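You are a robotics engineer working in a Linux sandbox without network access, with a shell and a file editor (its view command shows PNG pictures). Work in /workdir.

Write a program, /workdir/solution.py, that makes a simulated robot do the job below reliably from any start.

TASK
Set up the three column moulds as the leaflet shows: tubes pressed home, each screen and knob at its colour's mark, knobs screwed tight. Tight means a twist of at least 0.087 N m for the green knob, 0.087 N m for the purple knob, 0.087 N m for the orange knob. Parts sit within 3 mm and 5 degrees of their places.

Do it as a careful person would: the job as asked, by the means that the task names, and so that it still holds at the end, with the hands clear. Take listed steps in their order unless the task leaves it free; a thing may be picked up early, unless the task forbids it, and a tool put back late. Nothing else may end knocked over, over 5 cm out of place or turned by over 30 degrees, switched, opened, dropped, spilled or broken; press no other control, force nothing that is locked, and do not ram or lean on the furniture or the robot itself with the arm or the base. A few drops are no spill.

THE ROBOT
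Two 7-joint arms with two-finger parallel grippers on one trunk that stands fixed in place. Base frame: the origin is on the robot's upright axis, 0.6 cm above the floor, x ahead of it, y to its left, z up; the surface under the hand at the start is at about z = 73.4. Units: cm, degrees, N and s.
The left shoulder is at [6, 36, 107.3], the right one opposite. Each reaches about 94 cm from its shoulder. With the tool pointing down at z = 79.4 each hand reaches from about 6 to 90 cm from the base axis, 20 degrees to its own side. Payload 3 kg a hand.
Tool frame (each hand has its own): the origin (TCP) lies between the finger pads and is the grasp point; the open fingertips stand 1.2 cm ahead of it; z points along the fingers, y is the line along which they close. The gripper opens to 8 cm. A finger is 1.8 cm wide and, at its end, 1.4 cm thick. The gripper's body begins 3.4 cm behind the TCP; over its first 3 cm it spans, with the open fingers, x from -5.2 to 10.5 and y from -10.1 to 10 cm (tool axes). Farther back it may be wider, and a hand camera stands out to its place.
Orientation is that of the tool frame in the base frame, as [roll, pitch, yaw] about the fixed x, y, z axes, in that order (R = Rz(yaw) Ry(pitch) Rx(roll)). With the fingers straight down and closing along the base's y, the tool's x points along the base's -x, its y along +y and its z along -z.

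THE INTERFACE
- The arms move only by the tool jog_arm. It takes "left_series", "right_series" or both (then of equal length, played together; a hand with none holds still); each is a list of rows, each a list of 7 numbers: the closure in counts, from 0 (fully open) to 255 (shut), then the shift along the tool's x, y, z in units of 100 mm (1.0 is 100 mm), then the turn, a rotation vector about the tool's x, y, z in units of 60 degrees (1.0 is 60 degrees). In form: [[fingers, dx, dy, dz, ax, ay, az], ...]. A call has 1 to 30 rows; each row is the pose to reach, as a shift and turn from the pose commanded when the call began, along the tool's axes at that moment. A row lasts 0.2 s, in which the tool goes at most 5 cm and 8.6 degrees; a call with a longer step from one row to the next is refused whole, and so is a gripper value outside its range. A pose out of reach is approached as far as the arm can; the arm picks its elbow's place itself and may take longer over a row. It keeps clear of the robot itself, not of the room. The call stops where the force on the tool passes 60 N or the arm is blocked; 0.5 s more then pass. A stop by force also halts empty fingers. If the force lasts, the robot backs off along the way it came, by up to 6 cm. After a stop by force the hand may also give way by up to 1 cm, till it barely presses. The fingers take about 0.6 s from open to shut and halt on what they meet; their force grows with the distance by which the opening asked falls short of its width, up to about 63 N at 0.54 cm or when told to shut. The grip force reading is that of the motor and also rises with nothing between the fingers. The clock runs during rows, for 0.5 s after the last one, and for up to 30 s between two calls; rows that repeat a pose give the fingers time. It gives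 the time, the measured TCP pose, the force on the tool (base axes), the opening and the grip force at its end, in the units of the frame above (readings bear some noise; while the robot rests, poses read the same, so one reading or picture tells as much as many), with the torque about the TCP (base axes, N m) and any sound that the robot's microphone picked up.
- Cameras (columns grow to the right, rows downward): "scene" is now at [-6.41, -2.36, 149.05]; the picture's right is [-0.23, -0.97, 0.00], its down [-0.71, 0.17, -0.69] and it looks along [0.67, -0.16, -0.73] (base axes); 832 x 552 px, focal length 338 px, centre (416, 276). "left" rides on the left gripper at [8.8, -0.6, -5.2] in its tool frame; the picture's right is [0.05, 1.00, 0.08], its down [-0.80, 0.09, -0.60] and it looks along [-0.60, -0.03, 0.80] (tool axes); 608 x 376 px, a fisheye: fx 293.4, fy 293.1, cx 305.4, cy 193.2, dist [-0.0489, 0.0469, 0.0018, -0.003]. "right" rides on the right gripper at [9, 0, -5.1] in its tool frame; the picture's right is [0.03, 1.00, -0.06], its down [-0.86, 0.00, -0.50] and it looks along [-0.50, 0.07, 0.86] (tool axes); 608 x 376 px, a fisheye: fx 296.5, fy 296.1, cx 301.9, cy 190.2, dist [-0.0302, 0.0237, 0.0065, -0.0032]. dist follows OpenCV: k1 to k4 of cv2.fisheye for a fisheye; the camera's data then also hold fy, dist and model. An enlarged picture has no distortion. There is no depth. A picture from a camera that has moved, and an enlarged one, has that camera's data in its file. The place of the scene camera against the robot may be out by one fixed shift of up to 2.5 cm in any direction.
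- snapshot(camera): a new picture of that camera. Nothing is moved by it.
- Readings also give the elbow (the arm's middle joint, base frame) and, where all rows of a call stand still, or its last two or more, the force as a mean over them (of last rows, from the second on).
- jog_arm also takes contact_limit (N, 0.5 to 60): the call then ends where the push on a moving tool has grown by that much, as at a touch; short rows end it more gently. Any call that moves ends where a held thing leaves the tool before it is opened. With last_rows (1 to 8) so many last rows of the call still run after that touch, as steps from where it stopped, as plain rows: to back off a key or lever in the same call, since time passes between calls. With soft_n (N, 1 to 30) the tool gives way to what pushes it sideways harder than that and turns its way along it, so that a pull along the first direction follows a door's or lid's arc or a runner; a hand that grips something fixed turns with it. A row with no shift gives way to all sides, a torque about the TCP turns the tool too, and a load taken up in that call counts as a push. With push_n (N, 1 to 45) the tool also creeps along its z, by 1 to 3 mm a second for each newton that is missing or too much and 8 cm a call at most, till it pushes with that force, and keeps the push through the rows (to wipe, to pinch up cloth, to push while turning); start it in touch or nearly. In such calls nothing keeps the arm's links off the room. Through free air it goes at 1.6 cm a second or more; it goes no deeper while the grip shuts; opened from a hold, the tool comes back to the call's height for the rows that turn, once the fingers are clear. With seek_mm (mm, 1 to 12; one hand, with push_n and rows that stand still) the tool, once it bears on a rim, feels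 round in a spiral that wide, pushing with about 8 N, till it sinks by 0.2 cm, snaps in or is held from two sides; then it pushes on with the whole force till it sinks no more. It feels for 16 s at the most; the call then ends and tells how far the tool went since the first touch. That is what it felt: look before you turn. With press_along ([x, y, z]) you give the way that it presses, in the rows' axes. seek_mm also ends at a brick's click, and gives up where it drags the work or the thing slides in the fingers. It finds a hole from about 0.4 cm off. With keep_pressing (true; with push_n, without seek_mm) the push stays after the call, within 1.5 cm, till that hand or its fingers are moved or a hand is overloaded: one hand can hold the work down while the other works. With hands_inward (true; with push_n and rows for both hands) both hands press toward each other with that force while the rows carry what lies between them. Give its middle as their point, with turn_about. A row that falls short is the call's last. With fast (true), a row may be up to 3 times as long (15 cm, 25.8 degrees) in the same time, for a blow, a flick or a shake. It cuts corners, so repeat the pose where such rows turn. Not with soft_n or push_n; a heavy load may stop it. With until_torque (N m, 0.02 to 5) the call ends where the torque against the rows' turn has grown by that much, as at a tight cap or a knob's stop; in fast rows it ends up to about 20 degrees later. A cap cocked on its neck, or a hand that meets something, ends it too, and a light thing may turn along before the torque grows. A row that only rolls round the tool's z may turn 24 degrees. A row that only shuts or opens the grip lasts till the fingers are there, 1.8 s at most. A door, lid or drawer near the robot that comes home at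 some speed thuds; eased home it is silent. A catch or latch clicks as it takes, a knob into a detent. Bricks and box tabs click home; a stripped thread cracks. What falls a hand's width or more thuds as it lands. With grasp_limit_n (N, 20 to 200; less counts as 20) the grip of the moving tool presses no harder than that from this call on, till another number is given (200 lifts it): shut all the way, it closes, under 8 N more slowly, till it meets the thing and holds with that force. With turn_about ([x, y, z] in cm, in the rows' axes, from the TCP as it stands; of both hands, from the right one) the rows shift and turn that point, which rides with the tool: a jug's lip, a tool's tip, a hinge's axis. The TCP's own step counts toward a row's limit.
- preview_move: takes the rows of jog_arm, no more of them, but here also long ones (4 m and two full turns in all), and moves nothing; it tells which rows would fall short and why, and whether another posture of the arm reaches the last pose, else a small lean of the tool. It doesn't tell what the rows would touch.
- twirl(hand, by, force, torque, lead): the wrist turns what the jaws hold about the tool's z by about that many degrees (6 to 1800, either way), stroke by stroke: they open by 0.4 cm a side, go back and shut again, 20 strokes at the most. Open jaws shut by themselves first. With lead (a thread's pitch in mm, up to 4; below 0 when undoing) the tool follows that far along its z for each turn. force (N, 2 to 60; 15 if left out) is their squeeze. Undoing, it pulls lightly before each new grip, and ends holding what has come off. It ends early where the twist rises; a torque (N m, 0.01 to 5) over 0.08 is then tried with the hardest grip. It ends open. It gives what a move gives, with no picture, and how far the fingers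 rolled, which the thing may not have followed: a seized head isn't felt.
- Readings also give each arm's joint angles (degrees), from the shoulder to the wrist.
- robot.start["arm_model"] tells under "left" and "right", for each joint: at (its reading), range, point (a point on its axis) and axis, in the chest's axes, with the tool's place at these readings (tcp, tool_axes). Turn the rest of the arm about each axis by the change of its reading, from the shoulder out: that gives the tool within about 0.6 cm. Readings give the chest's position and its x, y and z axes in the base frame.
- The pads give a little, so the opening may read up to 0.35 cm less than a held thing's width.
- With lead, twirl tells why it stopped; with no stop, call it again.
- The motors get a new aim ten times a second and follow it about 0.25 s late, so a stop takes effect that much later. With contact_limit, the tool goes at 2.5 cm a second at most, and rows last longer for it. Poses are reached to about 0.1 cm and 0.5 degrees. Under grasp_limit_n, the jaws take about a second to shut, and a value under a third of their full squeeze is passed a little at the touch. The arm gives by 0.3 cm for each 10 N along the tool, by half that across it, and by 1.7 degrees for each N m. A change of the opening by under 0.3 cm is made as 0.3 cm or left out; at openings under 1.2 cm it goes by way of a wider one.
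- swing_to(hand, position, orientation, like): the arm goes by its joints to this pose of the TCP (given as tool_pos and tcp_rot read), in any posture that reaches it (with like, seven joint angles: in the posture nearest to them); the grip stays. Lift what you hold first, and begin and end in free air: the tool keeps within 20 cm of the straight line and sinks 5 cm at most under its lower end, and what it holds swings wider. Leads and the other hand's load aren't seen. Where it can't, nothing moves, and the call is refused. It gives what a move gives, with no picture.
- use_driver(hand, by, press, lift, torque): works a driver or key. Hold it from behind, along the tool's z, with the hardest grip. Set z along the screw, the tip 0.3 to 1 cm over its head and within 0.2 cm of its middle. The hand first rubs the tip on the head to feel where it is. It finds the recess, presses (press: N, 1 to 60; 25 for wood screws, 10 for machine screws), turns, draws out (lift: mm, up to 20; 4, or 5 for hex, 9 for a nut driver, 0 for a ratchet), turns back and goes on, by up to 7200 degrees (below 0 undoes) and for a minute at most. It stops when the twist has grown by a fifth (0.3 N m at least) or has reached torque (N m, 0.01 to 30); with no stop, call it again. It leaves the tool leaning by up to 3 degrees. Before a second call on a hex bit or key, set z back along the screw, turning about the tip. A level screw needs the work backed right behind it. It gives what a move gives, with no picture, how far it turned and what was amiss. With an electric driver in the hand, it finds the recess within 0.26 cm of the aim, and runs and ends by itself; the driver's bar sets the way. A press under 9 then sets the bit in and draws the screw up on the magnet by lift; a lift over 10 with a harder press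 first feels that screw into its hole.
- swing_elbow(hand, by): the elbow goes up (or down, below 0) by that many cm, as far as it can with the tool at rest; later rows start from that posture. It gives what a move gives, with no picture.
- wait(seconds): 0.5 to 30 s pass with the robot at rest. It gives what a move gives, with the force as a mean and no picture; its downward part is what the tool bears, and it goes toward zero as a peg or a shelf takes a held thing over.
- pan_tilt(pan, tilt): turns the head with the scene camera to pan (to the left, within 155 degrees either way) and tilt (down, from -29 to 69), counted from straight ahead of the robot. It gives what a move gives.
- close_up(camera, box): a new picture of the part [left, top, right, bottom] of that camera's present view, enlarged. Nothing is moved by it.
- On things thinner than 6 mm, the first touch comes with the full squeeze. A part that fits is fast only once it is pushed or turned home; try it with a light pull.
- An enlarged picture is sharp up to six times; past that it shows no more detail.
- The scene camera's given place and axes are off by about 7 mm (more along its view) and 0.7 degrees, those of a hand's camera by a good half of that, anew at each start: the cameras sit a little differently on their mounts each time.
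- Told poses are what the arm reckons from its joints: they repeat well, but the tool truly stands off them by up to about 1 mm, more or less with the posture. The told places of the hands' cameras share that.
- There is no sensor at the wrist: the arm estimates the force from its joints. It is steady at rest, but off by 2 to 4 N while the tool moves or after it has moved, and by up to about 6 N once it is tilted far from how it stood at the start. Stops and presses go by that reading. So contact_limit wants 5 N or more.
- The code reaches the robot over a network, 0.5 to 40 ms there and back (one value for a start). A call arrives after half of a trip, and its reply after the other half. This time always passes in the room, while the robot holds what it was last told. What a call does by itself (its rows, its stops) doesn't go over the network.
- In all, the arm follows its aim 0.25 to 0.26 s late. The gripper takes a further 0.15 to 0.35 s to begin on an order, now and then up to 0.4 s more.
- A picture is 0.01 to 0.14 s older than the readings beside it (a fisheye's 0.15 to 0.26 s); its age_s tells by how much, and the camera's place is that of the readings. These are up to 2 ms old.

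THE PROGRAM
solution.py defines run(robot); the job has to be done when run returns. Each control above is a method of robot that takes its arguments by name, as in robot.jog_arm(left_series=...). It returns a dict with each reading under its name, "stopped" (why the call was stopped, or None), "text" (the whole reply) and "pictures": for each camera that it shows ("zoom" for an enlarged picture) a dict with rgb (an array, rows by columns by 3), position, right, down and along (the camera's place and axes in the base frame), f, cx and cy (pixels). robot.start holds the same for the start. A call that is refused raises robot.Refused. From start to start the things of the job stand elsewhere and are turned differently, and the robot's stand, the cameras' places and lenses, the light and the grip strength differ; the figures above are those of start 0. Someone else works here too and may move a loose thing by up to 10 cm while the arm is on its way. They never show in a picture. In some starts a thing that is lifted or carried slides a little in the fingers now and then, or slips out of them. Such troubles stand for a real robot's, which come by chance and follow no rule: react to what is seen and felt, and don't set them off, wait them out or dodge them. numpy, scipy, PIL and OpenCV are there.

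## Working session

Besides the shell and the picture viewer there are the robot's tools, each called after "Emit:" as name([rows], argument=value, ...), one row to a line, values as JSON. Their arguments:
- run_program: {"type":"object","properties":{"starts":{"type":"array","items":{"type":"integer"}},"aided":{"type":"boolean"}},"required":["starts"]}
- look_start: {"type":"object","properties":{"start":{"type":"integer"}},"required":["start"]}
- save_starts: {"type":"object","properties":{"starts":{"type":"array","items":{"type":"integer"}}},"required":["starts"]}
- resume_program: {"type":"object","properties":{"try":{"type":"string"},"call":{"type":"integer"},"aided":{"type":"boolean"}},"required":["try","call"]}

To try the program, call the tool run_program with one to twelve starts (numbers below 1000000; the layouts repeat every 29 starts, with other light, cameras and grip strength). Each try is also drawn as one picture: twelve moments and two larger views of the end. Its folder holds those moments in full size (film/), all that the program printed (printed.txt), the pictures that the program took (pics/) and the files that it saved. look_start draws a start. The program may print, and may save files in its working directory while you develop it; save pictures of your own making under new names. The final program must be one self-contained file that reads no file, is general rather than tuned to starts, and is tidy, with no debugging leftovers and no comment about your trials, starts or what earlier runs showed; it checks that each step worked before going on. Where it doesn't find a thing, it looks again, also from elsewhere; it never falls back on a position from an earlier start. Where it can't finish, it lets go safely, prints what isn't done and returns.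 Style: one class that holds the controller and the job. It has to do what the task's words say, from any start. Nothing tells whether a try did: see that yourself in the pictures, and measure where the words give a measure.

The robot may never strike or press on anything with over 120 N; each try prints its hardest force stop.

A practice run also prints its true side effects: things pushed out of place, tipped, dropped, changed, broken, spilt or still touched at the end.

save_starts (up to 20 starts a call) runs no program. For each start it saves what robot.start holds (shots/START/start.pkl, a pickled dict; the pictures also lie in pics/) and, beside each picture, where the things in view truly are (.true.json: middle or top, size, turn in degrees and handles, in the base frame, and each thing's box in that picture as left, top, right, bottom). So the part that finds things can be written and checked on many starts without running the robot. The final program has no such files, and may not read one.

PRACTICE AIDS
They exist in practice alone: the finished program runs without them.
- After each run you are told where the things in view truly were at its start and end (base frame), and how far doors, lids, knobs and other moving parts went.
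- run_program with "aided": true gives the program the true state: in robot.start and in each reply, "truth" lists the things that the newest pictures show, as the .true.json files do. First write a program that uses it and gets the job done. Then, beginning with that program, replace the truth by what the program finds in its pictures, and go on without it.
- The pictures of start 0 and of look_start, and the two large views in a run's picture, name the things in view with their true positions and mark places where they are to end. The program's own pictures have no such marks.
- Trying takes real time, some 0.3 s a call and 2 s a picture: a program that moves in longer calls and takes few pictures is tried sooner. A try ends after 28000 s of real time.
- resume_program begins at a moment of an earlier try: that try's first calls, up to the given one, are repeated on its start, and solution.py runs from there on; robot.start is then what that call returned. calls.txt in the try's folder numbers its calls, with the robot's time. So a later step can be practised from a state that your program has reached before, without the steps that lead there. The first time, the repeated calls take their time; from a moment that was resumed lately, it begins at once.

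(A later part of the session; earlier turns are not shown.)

```bash
cd /workdir && sed -n 420,810p src/d_job.py; cat src/z_dev.py
```

```text
                taken = box_distance(raised(goal, [0.2]), part_boxes(part.kind, self.size), obstacles) < 0
                if taken or not len(usable):
                    continue
                places = stances(self.arms[placer], goal, holds[usable], self.rises_for(part.kind, seat),
                                 self.gap_for(part.kind, picking=False), obstacles, self.table, 26 if seat else 60)
                places.cost += self.variation(places.cost.shape)
                costs = picks.cost[usable].min(1) + 1.5 * places.cost.min(1) + 2 * makeshift[usable]
                k = costs.argmin()
                cost = costs[k] + (0 if seat else 0.5 * rank)
                if cost < (best.cost if best else np.inf):
                    stance = usable[k], picks.cost[usable[k]].argmin()
                    best = Record(cost=cost, picker=picker, placer=placer, part=part, origin=origin, goal=goal,
                                  seat=seat, lean=grasps[usable[k], 1], pick=picks.tools[stance],
                                  room=picks.room[stance], place=places.tools[k, places.cost[k].argmin()])
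        return best

    def variation(self, shape):
        """Random costs that grow with each setback in a row, so that a failed move is not simply repeated."""
        return self.chance.random(shape) * min(self.setbacks, 4) ** 2 / 2

    def plan_stroke(self, seat):
        """The hand, first tool pose and angle of the best clear stroke round a knob."""
        pose = self.home_of("knob", seat)
        grasps = grid([1.7 * self.size], [sign * lean for lean in LEANS if lean < 40 for sign in (-1, 1)])
        best = Record(cost=np.inf)
        for hand, arm in self.arms.items():
            around = stances(arm, pose, grasps, (0, HOVER), self.gap_for("knob", picking=False),
                             self.obstacles(*seat.parts.values()), self.table, 40)
            for angle in range(45, 271, 15):
                least = np.min([np.roll(around.room, k, axis=1) for k in range(int(angle / AZIMUTH_STEP) + 1)], axis=0)
                costs = 600 / angle + abs(grasps[:, 1:]) / 8 + 1.5 * np.clip(1.5 - least, 0, 2) ** 2 + (hand == "left")
                costs[(least <= 0) | (grasps[:, 1:] != 0) & (angle > 195)] = np.inf
                k = np.unravel_index(costs.argmin(), costs.shape)
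                if costs[k] < best.cost:
                    best = Record(cost=costs[k], hand=hand, tool=around.tools[k], angle=angle)
        if best.cost == np.inf:
            raise Setback(f"there is no room to turn the {seat.colour} knob")
        return best

    def free_spots(self, part, keep_free=()):
        """Places on the bare table that the right hand reaches, the roomiest first, then some for both hands."""
        obstacles = np.vstack([self.obstacles(part), *keep_free])
        tall = np.vstack([obstacles[obstacles[:, 2] > self.table + 6.5], np.zeros(3)])
        clear, clear_above = (cKDTree(points[:, :2]).query(self.bare[:, :2])[0] for points in (obstacles, tall))
        reach, left_reach, carry = (np.linalg.norm((self.bare - start)[:, :2], axis=1) for start in
                                    (self.arms["right"].shoulder, self.arms["left"].shoulder, part.pose[:3, 3]))
        near_edge = cKDTree(self.bare).query(self.bare - (8, 0, 0))[0]
        merit = 20 + np.minimum(clear, 8) + (np.minimum(clear_above, 14) - near_edge) / 2
        merit -= abs(reach - 62) / 6 + carry / 12
        merit[(clear < SHAPES[part.kind]["radius"] + 1.5) | (reach > 75) | (carry < 5) & (part.pose[2, 2] > 0.8)] = 0
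        places = frame(self.bare)
        return [pose[:3, 3] for pose in peaks(merit, places, 5, 7) + peaks(merit * (left_reach < 75), places, 3, 7)]

    def home_of(self, kind, seat):
        return frame(seat.position + STEPS[kind].seat * self.size * UP)

    def heights_for(self, kind, seat):
        """How far over its goal a part first meets the column, and from how far over it the hand looks."""
        entry = STEPS[kind].entry * self.size if seat else 0
        return entry, entry + (4.5 if kind == "guide" or not seat else 3.0)

    def rises_for(self, kind, seat):
        return (0, HOVER, self.heights_for(kind, seat)[1])

    def gap_for(self, kind, picking):
        return min(STEPS[kind].width * self.size + (2.2 if picking else 1.3), FULL_GAP)

    def fitted(self):
        return [part for seat in self.seats for part in seat.parts.values()]

    def parts(self):
        return self.loose + self.fitted()

    def points_of(self, part):
        return apply(part.pose, surface(part.kind, self.size))

    def obstacles(self, *ignored):
        return np.vstack([self.fixtures] + [self.points_of(part) for part in self.parts()
                                            if not any(part is other for other in ignored)])

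    # Seeing

    def find_seats(self):
        """Finds the base plate, calibrates the cameras on its rings and reads the colour marks."""
        for hand in self.arms:
            self.park(hand)
        self.call("pan_tilt", pan=-12, tilt=42)
        self.call("wait", seconds=0.5)
        self.lenses["scene"] = self.call("snapshot", camera="scene")["pictures"]["scene"]
        for middle in grid((78, 62, 94), (-16, 4, -36), [self.table]):
            view = self.look("scene", middle + grid((-15, 15), (-28, 28), (0, 3)))
            plate = find_plate(view, middle, (14, 26), self.size)
            if plate is not None:
                break
        else:
            raise Setback("the base plate was not found")
        seen = [("scene", view, ring_poses(*plate, self.size))]
        eye = view.pose[:3, 3]
        size = self.size * (eye[2] - self.table) / (eye[2] - plate[2])
        guess = np.r_[eye + (plate[:3] - eye) * size / self.size, plate[3], size]
        for hand, viewpoints in VIEWPOINTS.items():
            for offset, azimuth, lean in viewpoints:
                self.follow(hand, sweep(self.arms[hand], self.tool(hand), pointing(guess[:3] + offset, azimuth, lean)))
                view = self.look(hand, guess[:3] + grid((-7, 7), (-17, 17), [2]))
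                plate = find_plate(view, guess[:3], (8, 18), size)
                if plate is not None:
                    seen.append((hand, view, ring_poses(*plate, size)))
            self.park(hand)
        if len(seen) < 4:
            raise Setback("the hands' cameras did not find the base plate")
        plate, corrections = calibrate(seen, guess)
        self.corrections.update(corrections)
        self.table, self.size = plate[2], plate[4]
        self.log_calibration(seen, plate)  #dev
        rings = ring_poses(*plate)
        self.plate = rings[1]
        view = self.look("scene", apply(rings, grid((PLATE.front, PLATE.back), (-4, 4), [PLATE.top])).reshape(-1, 3))
        label = grid(PLATE.label + span(0.6, 0.2), span(2.3, 0.2), [PLATE.top])
        tones = [tone_at(view, points) for points in apply(rings, label)]
        colours = max(itertools.permutations(HUES), key=lambda order: sum(map(hue_match, tones, order)))
        self.log('colours', colours, [round(hue_match(t, c), 2) for t, c in zip(tones, colours)])  #dev
        self.seats = [Record(position=ring[:3, 3], colour=colour, parts={}, pressed=False, tight=False, tries=0)
                      for ring, colour in zip(rings, colours)]

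    def survey(self):
        """Finds all parts that are not fitted yet: from the head, then from the hands while some are missing."""
        wanted = Counter((kind, seat.colour if kind in COLOURED else None)
                         for seat in self.seats for kind in STEPS if kind not in seat.parts)
        tiles = grid(*(np.linspace(*limits, 2 * count + 1)[1::2] for limits, count in ((WORK_AREA.x, 2), (WORK_AREA.y, 4))))
        half = (tiles[-1] - tiles[0]) / (2, 6) + 0.5
        tiles = np.c_[tiles, np.full(len(tiles), self.table)]
        extent = grid((-half[0] - 1, half[0] + 1), (-half[1] - 2, half[1] + 2), (0, 12))
        sightings = [found for seat in self.seats if next_kind(seat) in self.dropped for found in self.find_on(seat)]

        def search(view, tile, kinds, fallen):
            step = 0.45 if fallen else 0.3
            spots = self.resting_points(tile + grid(span(half[0], step), span(half[1], step), [0]))
            if fallen and self.bare is not None:
                spots = spots[cKDTree(self.bare).query(spots)[0] < 7]
            for kind in kinds if len(spots) else ():
                view.blockers = self.blockers("scene", *self.loose)
                rests = lying_poses(kind, self.size, STEPS[kind].falls if fallen else [0])
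                sightings.extend(found for found in find_parts(view, kind, self.size, spots, rests, step)
                                 if not overlaps(found, self.fitted(), self.size))
            self.loose = self.sort_out(sightings, wanted)
            return {kind for kind, _ in wanted - Counter((part.kind, part.colour) for part in self.loose)}

        views = [self.look("scene", tile + extent) for tile in tiles]
        missing = set()
        for view, tile in zip(views, tiles):
            missing = search(view, tile, {kind for kind, _ in wanted}, fallen=False)
        suspects = missing | self.dropped & {kind for kind, _ in wanted}
        for view, tile in zip(views, tiles):
            missing = search(view, tile, suspects, fallen=True)
        if self.bare is None:
            self.map_fixtures()
        for tile in tiles:
            if not missing:
                break
            hand = "left" if tile[1] > 10 else "right"
            outward = (tile - self.arms[hand].shoulder) * (1, 1, 0)
            place = tile - unit(outward) * max(10, np.linalg.norm(outward) - 70) + 30 * UP
            try:
                self.travel(hand, pointing(place, np.degrees(np.arctan2(outward[1], outward[0])), 0))
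            except Setback:
                continue
            view = self.look(hand, tile + extent)
            search(view, tile, missing, fallen=False)
            missing = search(view, tile, missing, fallen=True)
        self.log_survey(missing)  #dev
        for seat, part in itertools.product(self.seats, self.loose):
            if self.sits_home(part, seat) and (part.kind != "tube" or seat.pressed):
                seat.parts[part.kind] = part
                self.loose = [other for other in self.loose if other is not part]

    def resting_points(self, spots):
        """The spots, lifted onto the plate where they lie within it."""
        x, y, _ = apply(np.linalg.inv(self.plate), spots).T
        return spots + np.outer((x > PLATE.front) & (x < PLATE.back) & (abs(y) < PLATE.side), PLATE.top * self.size * UP)

    def sort_out(self, sightings, wanted):
        """The best sightings that do not overlap each other, as many of each sort as are wanted."""
        def trust(sighting):
            axis = axis_of(sighting, self.size)
            doubts = sum(abs(axis_of(part, self.size) - axis).max() < 1
                         for part in self.doubted if part.kind == sighting.kind)
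            off_table = self.bare is not None and cKDTree(self.bare[:, :2]).query(axis[0, :2])[0] > 7
            return sighting.support - 0.1 * doubts - 0.2 * off_table

        distinct = []
        for sighting in sorted(sightings, key=lambda one: (0.4 - trust(one)) * one.length ** 0.7):
            if trust(sighting) > 0.36 and not overlaps(sighting, distinct, self.size):
                distinct.append(sighting)
        distinct.sort(key=trust, reverse=True)
        return [part for sort, count in wanted.items()
                for part in [one for one in distinct if (one.kind, one.colour) == sort][:count]]

    def map_fixtures(self):
        """Notes the plate, the leaflet and whatever else stands on the table, and where the table is bare."""
        plate = apply(self.plate, grid(np.linspace(PLATE.front, PLATE.back, 8), np.linspace(-PLATE.side, PLATE.side, 21),
                                       [PLATE.top]))
        view = self.look("scene", grid((WORK_AREA.x[0], 170), (WORK_AREA.y[0] - 5, WORK_AREA.y[1] + 10), [self.table]))
        known = [self.points_of(part) for part in self.parts()] + [np.vstack([plate + UP, plate - PLATE.top * UP])]
        self.bare, walls = map_table(view, self.table, known)
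        self.fixtures = np.vstack([plate, walls[in_work_area(walls, 8)]])

    def find_loose(self, camera, part):
        return self.examine(camera, part, table_spread(part.kind, part.pose, 0.7))

    def find_fitted(self, camera, seat):
        """The sighting of a mould's next part in its place, or None."""
        part = self.next_part(seat)
        found = self.examine(camera, part, (STEPS[part.kind].play / 2,) * 2 + (0, 0, 0, 0))
        return found if found and self.sits_home(found, seat) else None

    def find_on(self, seat):
        """What the head sees of a mould's next part, in its place or caught on the way there."""
        found = self.find_fitted("scene", seat) or self.examine("scene", self.next_part(seat, 0.8),
                                                                (0.1, 0.1, 0.4, 4, 4, 0))
        return [found] if found else []

    def next_part(self, seat, height=0.0):
        kind = next_kind(seat)
        return Record(kind=kind, colour=seat.colour if kind in COLOURED else None,
                      pose=raised(self.home_of(kind, seat), height))

    def sits_home(self, part, seat):
        miss = part.pose[:3, 3] - self.home_of(part.kind, seat)[:3, 3]
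        return (part.kind == next_kind(seat) and np.linalg.norm(miss) < STEPS[part.kind].play
                and tilt_of(part.pose) < 3)

    def examine(self, camera, part, spread):
        """A close look at a part: its sighting near where it is thought to be, or None."""
        shape = scaled_shape(part.kind, self.size)
        view = self.look(camera, (self.points_of(part)[:, None] + circle(2 * spread[0] + 0.5, 0, 4)).reshape(-1, 3))
        view.blockers = self.blockers(camera, part)
        found = locate(view, shape, part.pose, spread)
        found.kind, found.colour = part.kind, part.colour
        self.log_fit('examine ' + part.kind, found, part.pose)  #dev
        return found if is_convincing(found) else None

    def blockers(self, camera, *ignored):
        """What may hide a part from a camera: the other parts and that hand's fingers."""
        parts = self.parts() + ([self.held.part] if self.held else [])
        blockers = [(part.pose, scaled_shape(part.kind, self.size).solids) for part in parts
                    if not any(part is other for other in ignored)]
        if camera in self.arms:
            for side in (-1, 1):
                finger = self.tool(camera) @ frame((0, side * (self.gap(camera) / 2 + 0.9), 0))
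                blockers.append((finger, [(-1, 1.25, -3.4, 1.25)]))
        return blockers

    def look(self, camera, points):
        """An enlarged picture that takes in the points."""
        lens = self.lenses[camera]
        pose = told_pose(lens)
        if camera in self.arms:
            self.call("wait", seconds=0.5)
            pose = self.tool(camera) @ self.mounts[camera]
        box = picture_box(lens, pose @ self.corrections[camera], points)
        return make_view(self.call("close_up", camera=camera, box=box)["pictures"]["zoom"], self.corrections[camera])

    # Moving

    def call(self, control, **arguments):
        try:
            reply = getattr(self.robot, control)(**arguments)
        except self.robot.Refused as refusal:
            raise Setback(f"{control} was refused ({refusal})") from refusal
        self.state.update(reply)
        self.snaps += any("heard" in line and "snap" in line for line in reply["text"].splitlines())
        self.log_call(control, reply)  #dev
        return reply

    def tool(self, hand):
        turn = Rotation.from_euler("xyz", self.state[f"{hand}_tcp_rot"], degrees=True)
        return frame(self.state[f"{hand}_tool_pos"], turn.as_rotvec(degrees=True))

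    def gap(self, hand):
        return self.state[f"{hand}_finger_gap"]

    def force(self, hand):
        return self.state[f"{hand}_ft_force"][2]

    def twist(self, hand):
        return self.state[f"{hand}_wrist_torque"][2]

    def jog(self, hand, rows, **options):
        """Runs rows of shifts and turns; gives the reason if they were stopped."""
        closure = round(255 * (1 - float(self.openings[hand]) / FULL_GAP))
        series = [[closure, *row] for row in (rows / np.repeat((10, 60), 3)).tolist()]
        stopped = self.call("jog_arm", **{f"{hand}_series": series}, **options)["stopped"]
        if self.held and self.held.hand == hand:
            kind = self.held.part.kind
            if "left the tool" in (stopped or "") or self.gap(hand) < 0.35 * STEPS[kind].width:
                self.held = None
                self.dropped.add(kind)
                raise Setback(f"the {kind} slipped out of the fingers")
        return stopped

    def jog_through(self, hand, poses, **options):
        for some in np.array_split(within_reach(self.arms[hand], poses), (len(poses) + 23) // 24):
            steps = np.linalg.inv(self.tool(hand)) @ some
            stopped = self.jog(hand, np.c_[steps[:, :3, 3], turn_of(steps)], **options)
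            if stopped or np.linalg.norm(self.tool(hand)[:3, 3] - some[-1, :3, 3]) > 1.2:
                return stopped or "it fell short"
        return None

    def follow(self, hand, poses):
        stopped = self.jog_through(hand, poses)
        if stopped:
            raise Setback(f"the {hand} arm stopped, as {stopped}")

    def settle(self, hand, goal, within=0.05):
        """Goes straight to a pose nearby, and corrects what is left over."""
        for _ in range(2):
            miss = np.linalg.inv(self.tool(hand)) @ goal
            if max(np.linalg.norm(miss[:3, 3]), np.linalg.norm(turn_of(miss)[:2]) / 6) > within:
                self.follow(hand, np.vstack([straight(self.tool(hand), goal, 1.2), [goal]]))

    def feel_toward(self, hand, goal, beyond=0.0):
        """Goes down to a pose, or so far beyond it, till it meets something; gives the height that is left.

        The force reading drifts, so an early touch counts only if it comes again at the same height.
        """
        left = np.inf
        for _ in range(4):
            self.jog_through(hand, straight(self.tool(hand), raised(goal, -beyond), 0.3), contact_limit=8)
            before, left = left, self.tool(hand)[2, 3] - goal[2, 3]
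            if left > 0.25: self.log_state(hand, 'early touch %.2f' % left)  #dev
            if left < 0.25 or before - left < 0.15:
                break
        return left

    def push(self, hand, rows, force, **options):
        self.jog(hand, rows, push_n=force, press_along=(-self.tool(hand)[2, :3]).tolist(), **options)

    def unload(self, hand, idle):
        """Takes back what the arm has given under a downward push."""
        back = max(self.force(hand) - idle, 0) * ARM_GIVE * self.tool(hand)[2, :3]
        self.jog(hand, np.outer((1, 1), np.r_[back, 0, 0, 0]))

    def set_fingers(self, hand, gap, **options):
        self.openings[hand] = gap
        self.jog(hand, np.zeros((1, 6)), **options)

    def travel(self, hand, goal):
        """Takes a hand to a pose along a clear way, with the other hand out of the way."""
        self.park(other_hand(hand))
        if self.has_drifted(hand) and not self.held:
            self.park(hand)
        self.follow(hand, self.way_to(hand, goal))

    def way_to(self, hand, goal):
        holding = self.held and self.held.hand == hand
        load = (part_boxes(self.held.part.kind, self.size), self.held.pose) if holding else None
        path = route(self.arms[hand], self.tool(hand), goal, max(self.gap(hand), self.openings[hand]),
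                     self.obstacles(), self.table, load)
        if path is None:
            raise Setback(f"there is no clear way for the {hand} hand")
        return path

    def is_parked(self, hand):
        return np.linalg.norm(self.tool(hand)[:3, 3] - PARKING[hand][0]) < 3

    def has_drifted(self, hand):
        """Whether the upper arm has rolled out of the elbow-up posture that the planning assumes."""
        return abs(self.state[f"{hand}_joint angles"][2] - easy_angles(self.arms[hand], self.tool(hand))[2]) > 32

    def park(self, hand):
        goal = pointing(*PARKING[hand])
        if not self.is_parked(hand) and self.tool(hand)[2, 3] < goal[2, 3] - 2:
            self.follow(hand, self.way_to(hand, goal))
        if not self.is_parked(hand) or self.has_drifted(hand):
            self.swing(hand, goal)

    def swing(self, hand, goal):
        """Goes through free air to a pose, in the elbow-up posture."""
        self.call("swing_to", hand=hand, position=goal[:3, 3].tolist(), like=easy_angles(self.arms[hand], goal),
                  orientation=Rotation.from_matrix(goal[:3, :3]).as_euler("xyz", degrees=True).tolist())
        self.log_state(hand, 'swung')  #dev
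#DEVMETHODS


def run(robot):
    MouldSetter(robot).run()

    ncall = 0
    logfile = None

    def log(self, *a):
        if self.logfile is None:
            self.logfile = open('log.txt', 'w')
            np.set_printoptions(precision=2, suppress=True, linewidth=200)
        self.logfile.write('[%d %.0f] ' % (self.ncall, self.state['t']) + ' '.join(str(x) for x in a) + '\n')
        self.logfile.flush()

    def log_call(self, control, reply):
        self.ncall += 1
        for l in reply['text'].split('\n'):
            if control in ('jog_arm', 'wait', 'swing_to') and not l.startswith(('left_', 'right_', 'chest', 'head', 't:', 'right joints', 'left joints')) and 'as much as was asked' not in l and 'stops so far' not in l and l.strip():
                self.log('   >', l[:260])

    def log_state(self, h, tag):
        st = self.state
        self.log('  ', tag, st[h + '_tool_pos'], 'F', st[h + '_ft_force'], 'M', st[h + '_wrist_torque'], 'gap', st[h + '_finger_gap'], 'q', [round(x) for x in st[h + '_joint angles']])

    def log_fit(self, tag, found, pose, pivot=None):
        R = np.eye(3) if pivot is None else pivot[:3, :3]
        near = min(self.seats, key=lambda s: np.linalg.norm(s.position[:2] - pose[:2, 3]))
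        d = found.pose[:3, 3] - near.position
        self.log('  ', tag, 'sup %.2f vis %.2f' % (found.support, found.visible), 'd', (found.pose[:3, 3] - pose[:3, 3]) @ R,
                 'turn', turn_onto(pose[:3, 2], found.pose[:3, 2]) @ R, *(('seat', d / (1, 1, self.size)) if np.hypot(*d[:2]) < 2 and pivot is None else ()))

    def dump(self):
        import pickle
        keep = {k: v for k, v in self.__dict__.items() if k not in ('robot', 'logfile', 'state', 'lenses') and not callable(v)}
        keep['lenses'] = {c: {k: (np.shape(v) if k == 'rgb' else v) for k, v in p.items()} for c, p in self.lenses.items()}
        keep['state'] = {k: v for k, v in self.state.items() if k != 'pictures'}
        pickle.dump(keep, open('state_%04d.pkl' % self.ncall, 'wb'))

    def log_move(self, m):
        def t(T, h):
            return '%s tilt %.0f roll %.0f' % (T[:3, 3], angle_between(T[:3, 2], -UP), posture(self.arms[h], T[None]).roll[0] + 45 * self.arms[h].side)
        self.dump()
        self.log('MOVE', m.part.kind, m.part.colour, m.picker + ('' if m.picker == m.placer else ' PASS %d' % m.lean), '->', m.seat.colour if m.seat else 'table', 'cost %.1f room %.2f' % (m.cost, m.room), t(m.pick, m.picker), '=>', t(m.place, m.placer))

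    def log_calibration(self, seen, plate):
        self.log('CAL', len(seen), plate[:4], 'size %.4f' % plate[4], {c: np.r_[T[:3, 3], turn_of(T)] for c, T in self.corrections.items()})

    def log_survey(self, missing):
        self.log('SURVEY missing', missing, '; '.join('%s %s %s %.2f%s' % (p.colour or '', p.kind, p.pose[:2, 3].round(1), p.support, '' if p.pose[2, 2] > 0.9 else ' FALLEN %s' % p.pose[:3, 2]) for p in self.loose))
```

```bash
cd /workdir && cat src/b_vision.py
```

```text
def told_pose(picture):
    pose = frame(picture["position"])
    pose[:3, :3] = Rotation.from_matrix(np.array([picture[k] for k in ("right", "down", "along")]).T).as_matrix()
    return pose


def picture_box(lens, pose, points):
    """The part of a camera's plain picture that takes in the points, as [left, top, right, bottom]."""
    local = (points - pose[:3, 3]) @ pose[:3, :3]
    off_axis = np.radians(angle_between(local, UP))
    radius = off_axis * np.polyval([*lens["dist"][::-1], 1], off_axis ** 2) if "dist" in lens else np.tan(off_axis)
    pixels = (lens["cx"], lens["cy"]) + lens["f"] * radius[:, None] * unit(local[:, :2])
    size = np.array(np.shape(lens["rgb"])[1::-1])
    low = np.clip(pixels.min(0) - 3, 0, size - 30)
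    return np.r_[low, np.clip(pixels.max(0) + 3, low + 30, size)].round().astype(int).tolist()


def make_view(picture, correction):
    """An enlarged picture with its corrected camera pose and its colour gradients."""
    rgb = np.asarray(picture["rgb"], np.float32)
    tone = cv2.GaussianBlur(np.log(rgb + 25), (0, 0), 1.0)
    gx, gy = (cv2.Sobel(tone, cv2.CV_32F, *order, scale=1 / 8) for order in ((1, 0), (0, 1)))
    grain = max(float(np.percentile(np.sqrt((gx ** 2 + gy ** 2).sum(2)), 30)), 0.0015)
    told = told_pose(picture)
    return Record(told=told, pose=told @ correction, f=picture["f"], rgb=rgb, gx=gx, gy=gy, grain=grain,
                  centre=np.array([picture["cx"], picture["cy"]]) - 0.5, fields={}, blockers=[])


def project(view, points, camera=None):
    camera = view.pose if camera is None else camera
    local = (points - camera[:3, 3]) @ camera[:3, :3]
    return view.centre + view.f * local[..., :2] / np.maximum(local[..., 2:], 0.1)


def in_picture(view, pixels):
    return ((pixels > 3) & (pixels < np.array(view.rgb.shape[1::-1]) - 4)).all(-1)


def sample(image, pixels):
    flat = pixels.reshape(-1, 2)
    padded = np.zeros((-(-len(flat) // 1024) * 1024, 2), np.float32)
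    padded[:len(flat)] = np.clip(flat, -9, 9999)
    values = cv2.remap(image, padded.reshape(-1, 1024, 2), None, cv2.INTER_LINEAR)
    return values.reshape(len(padded), -1)[:len(flat)].reshape(*pixels.shape[:-1], -1)


def tone_at(view, points):
    """The typical log colour at these points."""
    return np.log(np.median(sample(view.rgb, project(view, points)), axis=0) + 8)


def hue_match(tone, colour):
    """1 for a strong colour of just that hue, about 0 for a grey."""
    tint = tone - tone.mean()
    return tint @ HUES[colour] / max(np.linalg.norm(tint), 0.3)


def hidden(points, eye, solids):
    """Which points the solids of a round thing hide from the eye, all in that thing's frame."""
    ray = unit(eye - points)
    rise = np.where(abs(ray[:, 2]) < 1e-6, 1e-6, ray[:, 2])
    nearest = -(points[:, :2] * ray[:, :2]).sum(1) / ((ray[:, :2] ** 2).sum(1) + 1e-12)
    result = np.zeros(len(points), bool)
    for inner, outer, low, high in solids:
        a, b = (low + 0.02 - points[:, 2]) / rise, (high - 0.02 - points[:, 2]) / rise
        enter, leave = np.maximum(np.minimum(a, b), 0), np.maximum(a, b)
        first, last, least = (np.linalg.norm(points[:, :2] + t[:, None] * ray[:, :2], axis=1)
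                              for t in (enter, leave, np.clip(nearest, enter, leave)))
        result |= (leave > enter) & (least < outer - 0.02) & (np.maximum(first, last) > inner + 0.02)
    return result


def outline(shape, eye, step):
    """Points on the edges of a shape that an eye in its frame can see, and the edges' directions there."""
    points, tangents = [], []
    facing, distance = np.arctan2(eye[1], eye[0]), np.hypot(eye[0], eye[1])
    for radius, height in shape.rims:
        points.append(circle(radius, height, max(6, int(2 * np.pi * max(radius, 0.6) / step)), facing))
        tangents.append(np.cross(UP, points[-1]) / radius)
    for (radius, low, high), side in itertools.product(shape.walls, (-1, 1)):
        if distance > 1.05 * radius:
            angle = facing + side * np.arccos(radius / distance)
            heights = np.linspace(low, high, int((high - low) / step) + 3)[1:-1]
            points.append(grid([radius * np.cos(angle)], [radius * np.sin(angle)], heights))
            tangents.append(np.tile(UP, (len(heights), 1)))
    points, tangents = np.vstack(points), np.vstack(tangents)
    seen = ~hidden(points, eye, shape.solids)
    return points[seen], tangents[seen]


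def visible_outline(view, camera, shape, pose, step):
    """The outline without what lies outside the picture or behind the view's blockers."""
    points, tangents = outline(shape, apply(np.linalg.inv(pose), camera[:3, 3]), step)
    seen = in_picture(view, project(view, apply(pose, points), camera))
    for blocker, solids in view.blockers:
        inverse = np.linalg.inv(blocker)
        seen &= ~hidden(apply(inverse @ pose, points), apply(inverse, camera[:3, 3]), solids)
    return points[seen], tangents[seen], (seen.mean(), seen.sum() * step)


def pixels_and_normals(view, points, tangents, camera=None):
    pixels = project(view, points, camera)
    along = unit(project(view, points + 0.02 * tangents, camera) - pixels)
    return pixels, along[..., ::-1] * (-1, 1)


def edge_field(view, blur):
    """At each pixel, the doubled direction of the edge nearby, as long as that edge is distinct."""
    blur = max(0.6, round(blur * 2) / 2)
    if blur not in view.fields:
        xx, yy, xy = (cv2.GaussianBlur((a * b).sum(2), (0, 0), blur)
                      for a, b in ((view.gx, view.gx), (view.gy, view.gy), (view.gx, view.gy)))
        view.fields[blur] = np.dstack([xx - yy, 2 * xy]) / (xx + yy + (2.5 * view.grain) ** 2)[..., None]
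    return view.fields[blur]


def match(view, shape, poses, step):
    """How well the picture's edges agree with the shape at each of many poses, which lie a step apart."""
    local = (np.linalg.inv(view.pose) @ poses).astype(np.float32)
    eyes = -np.einsum("nji,nj->ni", local[:, :3, :3], local[:, :3, 3])
    eye = np.array([np.median(np.hypot(eyes[:, 0], eyes[:, 1])), 0, np.median(eyes[:, 2])])
    points, tangents = (a.T.astype(np.float32) for a in outline(shape, eye, shape.radius / 4))
    facing = frame(turn=np.outer(np.degrees(np.arctan2(eyes[:, 1], eyes[:, 0])), UP))
    local = local @ facing.astype(np.float32)
    field = edge_field(view, 0.35 * step * view.f / np.linalg.norm(eye))
    scores = []
    for some in np.array_split(local, len(local) // 1000 + 1):
        turn = some[:, :3, :3].reshape(-1, 3)
        at = (turn @ points).reshape(len(some), 3, -1) + some[:, :3, 3:]
        along = (turn @ tangents).reshape(at.shape)
        flat = at[:, :2] / np.maximum(at[:, 2:], 0.1)
        dx, dy = (along[:, k] - flat[:, k] * along[:, 2] for k in (0, 1))
        seen = sample(field, np.swapaxes(flat, 1, 2) * view.f + view.centre.astype(np.float32))
        agreement = (seen[..., 0] * (dy * dy - dx * dx) - seen[..., 1] * 2 * dx * dy) / (dx * dx + dy * dy + 1e-9)
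        scores.append(agreement.mean(1))
    return np.concatenate(scores)


def peaks(scores, poses, count, apart):
    """The best-scoring poses that lie apart from each other."""
    scores, best = scores.copy(), []
    while len(best) < count and scores.max() > 0.15:
        best.append(poses[scores.argmax()])
        scores[np.linalg.norm(poses[:, :3, 3] - best[-1][:3, 3], axis=1) < apart] = 0
    return best


def edges_near(view, pixels, normals, width):
    """Offsets along each normal at which the picture has an edge of that direction, and their strengths."""
    offsets = span(width + 1, 0.5)
    at = pixels[:, None] + offsets[:, None] * normals[:, None]
    gx, gy = sample(view.gx, at), sample(view.gy, at)
    nx, ny = normals[:, 0, None, None], normals[:, 1, None, None]
    strength = np.linalg.norm(gx * nx + gy * ny, axis=2) / view.grain
    skew = np.linalg.norm(gx * ny - gy * nx, axis=2)[:, 2:-2] / view.grain
    before, here, after = strength[:, :-4], strength[:, 2:-2], strength[:, 4:]
    is_edge = (here >= strength[:, 1:-3]) & (here > strength[:, 3:-1]) & (here > 2.5) & (here > 2 * skew)
    fine = np.clip(0.5 * (before - after) / np.minimum(before - 2 * here + after, -1e-9), -0.5, 0.5)
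    return np.where(is_edge, offsets[2:-2] + fine, 1e4), np.clip(here, 1, 30)


def fit(sightings, spread, widths=(0.25, 0.15, 0.1, 0.06)):
    """Adjusts values, expected within `spread` of zero, till outlines lie on the pictures' edges.

    sightings(values) lists (view, camera pose, shape, pose). Gives the values and, for each sighting,
    the share of its visible outline that lies on an edge, and the share and length that are visible.
    """
    values, prior = np.zeros(len(spread)), np.diag(1 / np.square(spread))
    for width in widths:
        nudged = [sightings(values + 1e-4 * row) for row in np.eye(len(values))]
        terms, visible = {}, []
        for k, (view, camera, shape, pose) in enumerate(sightings(values)):
            points, tangents, share = visible_outline(view, camera, shape, pose, shape.radius / 16)
            visible.append(share)
            if len(points) < 8:
                continue
            pixels, normals = pixels_and_normals(view, apply(pose, points), tangents @ pose[:3, :3].T, camera)
            cm = np.maximum((apply(pose, points) - camera[:3, 3]) @ camera[:3, 2], 3)[:, None] / view.f
            offsets, strengths = edges_near(view, pixels, normals, max(2.0, width / np.median(cm)))
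            slopes = np.stack([((project(view, apply(other[k][3], points), other[k][1]) - pixels) * normals).sum(1)
                               for other in nudged], 1) / 1e-4
            terms[k] = (slopes * cm, offsets * cm, 2 * np.log(strengths), np.maximum(width / 2.5, 0.8 * cm))
        change, support = np.zeros(len(values)), np.zeros(len(visible))
        for _ in range(6):
            normal, pull = prior.copy(), -prior @ (values + change)
            for k, (slopes, offsets, merit, scale) in terms.items():
                misses = offsets - (slopes @ change)[:, None]
                miss = np.take_along_axis(misses, ((misses / scale) ** 2 - merit).argmin(1)[:, None], 1)
                weighted = slopes / (1 + (miss / scale) ** 2) ** 2 / 0.06 ** 2
                normal += weighted.T @ slopes
                pull += weighted.T @ miss[:, 0]
                support[k] = np.mean(abs(miss) < 1.5 * scale)
            change += np.linalg.solve(normal, pull)
        values += change
    return values, support, np.array(visible)


def fit_pose(view, shape, pose, spread, pivot=None):
    """Refines a pose by shifts and turns along the axes of a pivot frame (by default, the base axes).

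    The camera may truly be a little nearer or farther than it is thought to be.
    """
    pivot = frame(pose[:3, 3]) if pivot is None else pivot
    relative, ray = np.linalg.inv(pivot) @ pose, unit(apply(pose, shape.height / 2 * UP) - view.pose[:3, 3])

    def moved(values):
        return pivot @ frame(values[:3], values[3:6]) @ relative

    values, support, visible = fit(lambda v: [(view, frame(v[6] * ray) @ view.pose, shape, moved(v))],
                                   np.maximum([*spread, 0.1], 1e-3))
    return Record(pose=moved(values), support=support[0], visible=visible[0, 0], length=visible[0, 1])


def locate(view, shape, pose, spread, pivot=None):
    """Finds a thing that is expected within about twice the spread of a pose."""
    pivot = frame(pose[:3, 3]) if pivot is None else pivot
    fine = np.repeat((0.15, 2 if shape.height > 5 else 4), 3)
    steps = grid(*(span(2 * value, step) for value, step in zip(spread, fine)))
    poses = pivot @ frame(steps[:, :3], steps[:, 3:]) @ np.linalg.inv(pivot) @ pose
    found = [fit_pose(view, shape, start, spread, pivot)
             for start in [pose] + peaks(match(view, shape, poses, 0.15), poses, 3, 0.3)]
    best = max(found, key=lambda sighting: sighting.support)
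    return best if best.support > found[0].support + 0.05 else found[0]


def colour_of(view, shape, pose):
    tone = tone_at(view, apply(pose, circle(*shape.paint)))
    colour = max(HUES, key=lambda name: hue_match(tone, name))
    return colour if hue_match(tone, colour) > 0.55 else None


def lying_poses(kind, size, tilts):
    """Poses of a part whose lowest point touches the level z = 0, with its axis so tilted, at all headings."""
    shape, poses = scaled_shape(kind, size), []
    radii, heights = shape.rims.T
    for tilt in tilts:
        sine, cosine = np.sin(np.radians(tilt)), np.cos(np.radians(tilt))
        tilted = frame((-shape.paint[1] * sine, 0, (radii * sine - heights * cosine).max()), (0, tilt, 0))
        step = 360 if tilt % 180 == 0 else 7.5 if shape.height > 5 else 15 if sine > 0.5 else 45
        poses += [frame(turn=heading * UP) @ tilted for heading in np.arange(0, 180 if kind == "tube" else 360, step)]
    return np.array(poses)


def table_spread(kind, pose, shift):
    """How far a loose part may be from where it is thought to be, in shifts and turns."""
    level = abs(pose[2, 2])
    if level > 0.999:
        return (shift, shift, 0.03, 0, 0, 0)
    if level > 0.8:
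        return (shift, shift, 0.03, 3, 3, 0)
    return (shift, shift, 0.03, 0, 0, 2 + 30 / SHAPES[kind]["height"])


def find_parts(view, kind, size, spots, rests, step):
    """Sightings of parts of one kind that rest in one of the given ways at one of the spots."""
    shape, sightings = scaled_shape(kind, size), []
    places = frame(spots)
    scores = np.array([match(view, shape, places @ rest, step) for rest in rests])
    for place in peaks(scores.max(0), places, 8, 1.5):
        near = np.linalg.norm(spots - place[:3, 3], axis=1) < 1
        starts = (places[near][scores[:, near].argmax(1)] @ rests)[np.argsort(-scores[:, near].max(1))]
        # A knob's outline is much alike at all headings, so each of them is tried where its colour shows.
        starts = [pose for pose in starts if colour_of(view, shape, pose)] if kind == "knob" else starts[:3]
        tried = [(fit_pose(view, shape, pose, table_spread(kind, pose, 0.4)), pose) for pose in starts]
        resting = [found for found, pose in tried if abs(tilt_of(found.pose) - tilt_of(pose)) < 7]
        if not resting:
            continue
        found = max(resting, key=lambda sighting: sighting.support)
        found.kind, found.colour = kind, colour_of(view, shape, found.pose) if kind in COLOURED else None
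        shade = tone_at(view, apply(found.pose, circle(*shape.paint))).max() - np.log(np.median(view.rgb) + 8)
        too_light = kind == "cup" and len(rests) > 1 and shade > -0.15
        if is_convincing(found) and found.visible > 0.7 and (found.colour or kind not in COLOURED) and not too_light:
            sightings.append(found)
    return sightings


def is_convincing(sighting):
    faint = sighting.kind == "tube" or sighting.kind in COLOURED and sighting.pose[2, 2] < 0.8
    return sighting.support > (0.48 if faint else 0.58)


def axis_of(part, size):
    return apply(part.pose, np.outer(np.linspace(0, SHAPES[part.kind]["height"] * size, 9), UP))


def overlaps(part, others, size):
    axis = cKDTree(axis_of(part, size))
    return any(axis.query(axis_of(other, size))[0].min() < max(STEPS[part.kind].width, STEPS[other.kind].width, 2) / 2
               for other in others)


def ring_poses(x, y, z, heading, size):
    """The three seats of a base plate, from left to right, scaled to the kit's size."""
    plate = frame((x, y, z), heading * UP) @ np.diag([size, size, size, 1])
    return plate @ frame(grid([0], [PLATE.spacing, 0, -PLATE.spacing], [0]))


def find_plate(view, middle, half, size):
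    """Position and heading of the row of three rings as this view shows it, or None."""
    poses = frame(middle + grid(span(half[0], 0.25), span(half[1], 0.25), [0]))
    eye, guesses, best = view.pose[:3, 3], [], (0.68, None)
    for scale in (0.94, 1.0, 1.06):
        scores = match(view, scaled_shape("ring", scale * size), poses, 0.3)
        spots = [pose[:3, 3] for pose in peaks(scores, poses, 9, 3)]
        for left, right in itertools.permutations(spots, 2):
            centre, (dx, dy, _) = (left + right) / 2, left - right
            looks = np.hypot(dx, dy) / (2 * PLATE.spacing * size)
            if dy > 0 and abs(looks - 1) < 0.15 and min(np.linalg.norm(spots - centre, axis=1)) < 1:
                guesses.append(np.r_[eye + (centre - eye) / looks, np.degrees(np.arctan2(-dx, dy))])
    for guess in guesses:
        values, support, _ = fit(lambda v: [(view, view.pose, scaled_shape("ring", 1), pose)
                                            for pose in ring_poses(*(guess + v), size)],
                                 (2, 2, 2, 3), (0.4, 0.25, 0.15, 0.1))
        if support.mean() > best[0] and support.min() > 0.5:
            best = (support.mean(), guess + values)
    return best[1]


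def calibrate(seen, guess):
    """Fits the plate (x, y, z, heading, size) and the error of each camera's told pose to views of the rings.

    seen lists (camera, view, ring poses as that view alone shows them).
    """
    cameras = sorted({camera for camera, _, _ in seen})
    spread = np.concatenate([(3, 3, 3, 5, 0.1)] + [(1.6, 1.6, 2.2, 0.7, 0.7, 0.7) if camera == "scene"
                                                   else (0.5, 0.5, 1.0, 0.4, 0.4, 0.4) for camera in cameras])

    def unpack(values):
        return ring_poses(*(guess + values[:5])), {
            camera: frame(*error) for camera, error in zip(cameras, values[5:].reshape(-1, 2, 3))}

    def misses(values):
        rings, errors = unpack(values)
        top = [SHAPES["ring"]["height"] * UP]
        return np.concatenate([values / spread] + [
            (project(view, apply(rings, top), view.told @ errors[camera]) - project(view, apply(alone, top))).ravel()
            / view.f * np.linalg.norm(view.pose[:3, 3] - guess[:3]) / 0.04 for camera, view, alone in seen])

    def sightings(values):
        rings, errors = unpack(rough + values)
        return [(view, view.told @ errors[camera], scaled_shape("ring", 1), ring)
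                for camera, view, _ in seen for ring in rings]

    rough = least_squares(misses, np.zeros(len(spread))).x
    best = rough + fit(sightings, spread, (0.2, 0.15, 0.1))[0]
    return guess + best[:5], unpack(best)[1]


def map_table(view, height, silhouettes):
    """Points of bare table, and points that cover whatever stands on it besides the given outlines.

    Along each bearing from the camera, a long stretch that is not of the table's colour is a standing thing.
    """
    eye = view.pose[:3, 3]
    bearings, ranges = np.radians(np.arange(-52, 36, 0.5)), np.arange(45, 190, 0.5)
    outward = np.c_[np.cos(bearings), np.sin(bearings), 0 * bearings]
    points = np.r_[eye[:2], height] + outward[:, None] * ranges[:, None]
    pixels = project(view, points)
    covered = np.zeros(view.rgb.shape[:2], np.float32)
    for corners in silhouettes:
        cv2.fillConvexPoly(covered, cv2.convexHull(np.int32(project(view, corners))), 1)
    known = sample(cv2.dilate(covered, np.ones((9, 9))), pixels)[..., 0] > 0
    tone = np.log(sample(cv2.GaussianBlur(view.rgb, (0, 0), 1.5), pixels) + 8)
    tone -= np.median(tone[in_work_area(points, -12) & ~known], axis=0)
    light = tone.mean(-1)
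    foreign = ((np.linalg.norm(tone - light[..., None], axis=-1) > 0.13) | (light > 0.25) | (light < -0.7)) & ~known
    standing = cv2.morphologyEx(cv2.morphologyEx(np.uint8(foreign), cv2.MORPH_CLOSE, np.ones((3, 7))),
                                cv2.MORPH_OPEN, np.ones((5, 17))) > 0
    walls = [np.zeros((0, 3))]
    for k in range(0, len(bearings), 2):
        feet = np.flatnonzero(standing[k, 1:] & ~standing[k, :-1] & (points[k, 1:, 0] > np.mean(WORK_AREA.x)))
        if len(feet):
            far = feet[0] + np.argmin(np.r_[standing[k, feet[0] + 1:], False])
            rise = np.arange(0, min((eye[2] - height) * (1 - ranges[feet[0]] / ranges[far]), 29), 2.0)
            walls.append(points[k, feet[0]] + np.outer(rise, UP + 0.27 * outward[k]))
    patches = cv2.connectedComponents(cv2.erode(np.uint8(~foreign & (light > -0.35) | known), np.ones((17, 25))))[1]
    bare = (patches == 1 + np.bincount(patches.ravel(), minlength=2)[1:].argmax()) & in_work_area(points)
    return points[::4, ::6][bare[::4, ::6]], np.vstack(walls)


def in_work_area(points, margin=0.0):
    low, high = np.transpose([WORK_AREA.x, WORK_AREA.y])
    return ((points[..., :2] > low - margin) & (points[..., :2] < high + margin)).all(-1)
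```

```bash
cd /workdir && cat dev/tq.py; cat dev/util.py; ls runs/028_start48 | head -40; python3 build.py final; python3 build.py
```

```text
# symbolic planning from the first state dump of runs
import sys;sys.path.insert(0,'/workdir/dev')
from util import *
from tp import Off
import warnings;warnings.filterwarnings('ignore')
for run in sys.argv[1:]:
    fs=sorted(glob.glob('/workdir/'+run+'/state_*.pkl'))
    if not fs: continue
    o=state(fs[0],Off);o.rows=0;o.shifts=[];o.hist='';o.quiet=len(sys.argv)>2;t0=time.time()
    for s in o.seats: s.tries=0;s.pressed=False
    try:
        for k in STEPS:o.do_step(k)
    except RuntimeError as e: print('FAIL',e)
    print(run[5:],o.hist,o.shifts,'rows',o.rows,'%.0fs'%(time.time()-t0))
import sys,json,pickle,glob,os,re,time
sys.path.insert(0,'/workdir')
from solution import *
import solution as S
from PIL import Image
np.set_printoptions(precision=2,suppress=True,linewidth=200)
def pic(f):
    d=json.load(open(f.replace('.png','.json')));d['rgb']=np.array(Image.open(f).convert('RGB'));return d
def zooms(run):
    """call number -> file"""
    calls=[int(l.split()[0]) for l in open(run+'/calls.txt') if 'close_up' in l]
    fs=sorted(glob.glob(run+'/pics/*_zoom.png'),key=lambda f:int(os.path.basename(f).split('_')[0]))
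    return dict(zip(calls[-len(fs):] if len(fs)<len(calls) and 0 else calls,fs))
class R_:
    class Refused(Exception): pass
class Q(MouldSetter):
    def __init__(self): pass
    def log(self,*a): print(*a)
    def dump(self): pass
def state(f,cls=Q):
    o=cls.__new__(cls);o.__dict__.update(pickle.load(open(f,'rb')));o.robot=R_();o.__dict__.setdefault('setbacks',0)
    for p in o.lenses.values(): p['rgb']=np.zeros(p['rgb'],np.uint8)
    return o
def draw(view,items,out=None):
    im=np.uint8(view.rgb).copy()
    for shape,pose,c in items:
        p,_,_=visible_outline(view,view.pose,shape,pose,shape.radius/16)
        for u in project(view,apply(pose,p)): cv2.circle(im,tuple(np.int32(u.round()).tolist()),1,c,-1)
    if out: Image.fromarray(im).save(out)
    return im
calls.txt
film
film.png
log.txt
pics
printed.txt
solution.py
state_0053.pkl
state_0066.pkl
state_0084.pkl
state_0104.pkl
state_0161.pkl
state_0175.pkl
state_0194.pkl
state_0226.pkl
state_0278.pkl
state_0300.pkl
state_0319.pkl
state_0339.pkl
state_0360.pkl
state_0377.pkl
1544 lines
LONG 1293 124
LONG 1342 121
LONG 1363 121
1614 lines
```

```bash
cd /workdir && grep -n "SETBACK\|MOVE\|SURVEY" runs/028_start48/log.txt | cut -c1-260 | head -20; cat tools/ed.py; cat dev/tp.py
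```

```text
4:[53 72] SURVEY missing set()  cup [84.4  7.4] 0.91;  cup [75.9  7.5] 0.88;  cup [ 67.9 -30.9] 0.87;  tube [60.4 16.2] 0.81;  tube [72.7 16.3] 0.64;  tube [79.1 22.3] 0.60; green screen [ 71.8 -53. ] 0.76;  guide [64.8  2.9] 0.87;  guide [ 81.6 -39.1] 0.86;  
5:[53 72] MOVE cup None right -> purple cost 0.0 room 2.43 [ 67.87 -30.88  76.37] tilt 0 roll -15 => [ 80.78 -17.96  77.9 ] tilt 0 roll -15
9:[66 103] SETBACK the cup was let go for practice
15:[84 113] SURVEY missing set()  cup [84.4  7.4] 0.91;  cup [75.9  7.6] 0.86;  cup [ 80.8 -18. ] 0.85;  tube [60.3 16.2] 0.79;  tube [72.7 16.2] 0.65;  tube [79.1 22.3] 0.55; green screen [ 71.8 -52.9] 0.76;  guide [64.8  2.9] 0.86;  guide [ 81.6 -39.1] 0.86;
16:[84 113] MOVE cup None right -> green cost 5.7 room 0.22 [75.86  7.56 76.38] tilt 12 roll -33 => [80.94 -8.57 77.9 ] tilt 12 roll -9
23:[104 152] MOVE cup None left -> table cost 7.7 room 0.99 [84.36  7.37 76.37] tilt 18 roll -27 => [65.65 -7.72 76.39] tilt 18 roll 0
26:[116 181] SETBACK the fingers did not close on the cup
29:[131 192] SURVEY missing set()  tube [60.4 16.2] 0.77;  tube [72.7 16.2] 0.65;  tube [79.1 22.3] 0.60; green screen [ 71.8 -53. ] 0.77;  guide [64.8  2.9] 0.86;  guide [ 81.6 -39.1] 0.85;  guide [ 67.9 -42.5] 0.78; green knob [ 61.4 -27.4] 0.86; purple scre
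30:[131 192] SETBACK there is no clear way to take a cup
33:[141 192] SURVEY missing set()  tube [60.3 16.2] 0.80;  tube [72.7 16.2] 0.64;  tube [79.  22.3] 0.59; green screen [ 71.8 -52.9] 0.76;  guide [64.8  2.9] 0.87;  guide [ 81.6 -39.1] 0.85;  guide [ 67.9 -42.5] 0.78; green knob [ 61.4 -27.4] 0.84; purple scre
34:[141 192] SETBACK there is no clear way to take a cup
37:[151 192] SURVEY missing set()  tube [60.3 16.2] 0.80;  tube [72.7 16.2] 0.65;  tube [79.1 22.3] 0.59; green screen [ 71.8 -52.9] 0.77;  guide [64.8  2.9] 0.86;  guide [ 81.6 -39.1] 0.84;  guide [ 67.9 -42.5] 0.78; green knob [ 61.4 -27.4] 0.84; purple scre
38:[151 192] SETBACK there is no clear way to take a cup
41:[161 192] SURVEY missing set()  tube [60.4 16.2] 0.80;  tube [72.7 16.2] 0.66;  tube [79.1 22.3] 0.59; green screen [ 71.8 -52.9] 0.77;  guide [64.8  2.9] 0.87;  guide [ 81.6 -39.1] 0.84;  guide [ 67.9 -42.5] 0.78; green knob [ 61.4 -27.4] 0.84; purple scre
42:[161 192] MOVE tube None right -> purple cost 1.2 room 3.40 [60.36 16.17 83.54] tilt 0 roll 37 => [ 80.78 -17.96  85.51] tilt 0 roll -15
46:[175 256] SETBACK the tube was let go for practice
53:[194 266] SURVEY missing set()  tube [55.1 -3.3] 0.76 FALLEN [-0.02  1.    0.  ];  tube [72.7 16.2] 0.71;  tube [79.  22.3] 0.61; green screen [ 71.8 -52.9] 0.76;  guide [65.9 -2. ] 0.87;  guide [ 81.6 -39.1] 0.87;  guide [ 67.9 -42.5] 0.77; green knob [ 61
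54:[194 266] MOVE tube None right -> green cost 5.7 room 1.16 [72.72 16.23 83.52] tilt 18 roll -0 => [80.94 -8.57 85.51] tilt 18 roll -69
73:[226 322] MOVE tube None left PASS 90 -> purple cost 6.6 room 3.16 [54.96  5.11 76.31] tilt 0 roll 56 => [ 80.78 -17.96  85.51] tilt 0 roll -38
100:[278 402] MOVE screen purple right -> purple cost 0.2 room 3.40 [ 56.95 -50.47  87.95] tilt 0 roll -15 => [ 80.78 -17.96  89.88] tilt 0 roll -15
def edit(name,*pairs):
    f=f'/workdir/src/{name}.py';s=open(f).read()
    for a,b in zip(pairs[::2],pairs[1::2]):
        if isinstance(a,tuple):
            assert s.count(a[0])==1,('start',a[0],s.count(a[0]));i=s.index(a[0]);j=s.index(a[1],i+1);s=s[:i]+b+s[j:]
        else:
            assert s.count(a)==1,(a,s.count(a));s=s.replace(a,b)
    open(f,'w').write(s)
# offline: survey on stored tiles, then plan the whole job symbolically
import pickle,time,sys,os
sys.path.insert(0,'/workdir');sys.path.insert(0,'/workdir/tools');os.chdir('/tmp')
from solution import *
import solution as S
cal=pickle.load(open('/workdir/dev/calib.pkl','rb'))
class R: 
    class Refused(Exception): pass
class Off(MouldSetter):
    quiet=False
    def log(self,*a):
        if not self.quiet: print(*a)
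    def dump(self): pass
    def follow(self,h,poses):
        T=poses[-1];self.rows+=len(poses);self.state[h+'_tool_pos']=T[:3,3];self.state[h+'_tcp_rot']=Rotation.from_matrix(T[:3,:3]).as_euler('xyz',degrees=True)
    def look(self,c,pts):
        if c!='scene': raise RuntimeError('hand view')
        m=pts.mean(0)
        if np.ptp(pts[:,0])>80: return make_view(self.d['scene'],self.corrections[c])
        return make_view(min(self.d['tiles'],key=lambda t:np.hypot(t[0]-m[0],t[1]-m[1]))[2],self.corrections[c])
    def swing(self,h,T): self.follow(h,[T]);self.state[h+'_joint angles']=[0]*7
    def pass_over(self,m):
        self.travel(m.picker,pointing(*MEETING[m.picker]));self.held=None;self.park(m.picker);self.swing(m.placer,pointing(*MEETING[m.placer]));self.hist+='PASS%d'%m.lean
        self.held=Record(hand=m.placer,part=m.part,pose=np.linalg.inv(pointing(STEPS[m.part.kind].grips[0]*self.size*UP,0,0)))
    def pick(self,m):
        self.openings[m.picker]=self.gap_for(m.part.kind,True);self.travel(m.picker,raised(m.pick,HOVER))
        self.loose=[o for o in self.loose if o is not m.part];self.held=Record(hand=m.picker,part=m.part,pose=np.linalg.inv(m.pick)@m.origin)
        self.openings[m.picker]=0;self.state[m.picker+'_finger_gap']=STEPS[m.part.kind].width
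    def place(self,m):
        self.travel(m.placer,raised(m.place,self.heights_for(m.part.kind,m.seat)[1]));m.part.pose=m.goal;self.held=None
        self.follow(m.placer,[raised(m.place,HOVER)]);self.openings[m.placer]=self.gap_for(m.part.kind,False)
        if m.seat: m.seat.parts[m.part.kind]=m.part
        else: self.loose.append(m.part);self.shifts.append(m.part.kind)
        self.hist+='%s%s%d/%d '%(m.part.kind[0],'L' if m.placer=='left' else '',round(angle_between(m.pick[:3,2],-UP)),round(angle_between(m.place[:3,2],-UP)))
    def tighten(self,seat):
        st=self.plan_stroke(seat);self.travel(st.hand,raised(st.tool,HOVER));seat.tight=True;self.hist+='[%s%d/%d] '%(st.hand[0],st.angle,round(angle_between(st.tool[:3,2],-UP)))
    def recover(self): raise RuntimeError('setback')
def make(s):
    r=R();r.start=pickle.load(open(f'/workdir/shots/{s}/start.pkl','rb'));o=Off(r);o.rows=0;o.shifts=[];o.hist=''
    o.d=pickle.load(open(f'/workdir/runs/005_start{s}/survey.pkl','rb'));P,fix=cal[s];o.corrections.update(fix);o.table=P[2];o.size=P[4]
    rings=ring_poses(*P);o.plate=rings[1];o.seats=[Record(position=r[:3,3],colour=c,parts={},tight=False,tries=0,pressed=False) for r,c in zip(rings,HUES)]
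    for h in o.arms:o.park(h)
    return o
if __name__=='__main__':
  np.set_printoptions(precision=1,suppress=True,linewidth=200);ims=[]
  import warnings;warnings.filterwarnings('ignore')
  for s in [int(a) for a in sys.argv[1:]] or cal:
    t0=time.time();o=make(s);o.quiet=len(sys.argv)!=2
    try:
        o.survey();t1=time.time()
        v=make_view(o.d['scene'],o.corrections['scene']);im=o.d['scene']['rgb'].copy()
        for pts,c in((o.fixtures,(255,0,0)),(o.bare,(0,255,0))):
            for u in project(v,pts):cv2.circle(im,tuple(np.int32(u).tolist()),0,c,1)
        ims.append(im[130:380,150:650])
        for k in STEPS:o.do_step(k)
    except RuntimeError as e: print('FAIL',e)
    print(s,o.hist,o.shifts,'rows',o.rows,'%.0fs'%(time.time()-t0))
  while len(ims)%4: ims.append(ims[0]*0)
  cv2.imwrite('/tmp/m.png',np.vstack([np.hstack(ims[k:k+4]) for k in range(0,len(ims),4)])[...,::-1])
```

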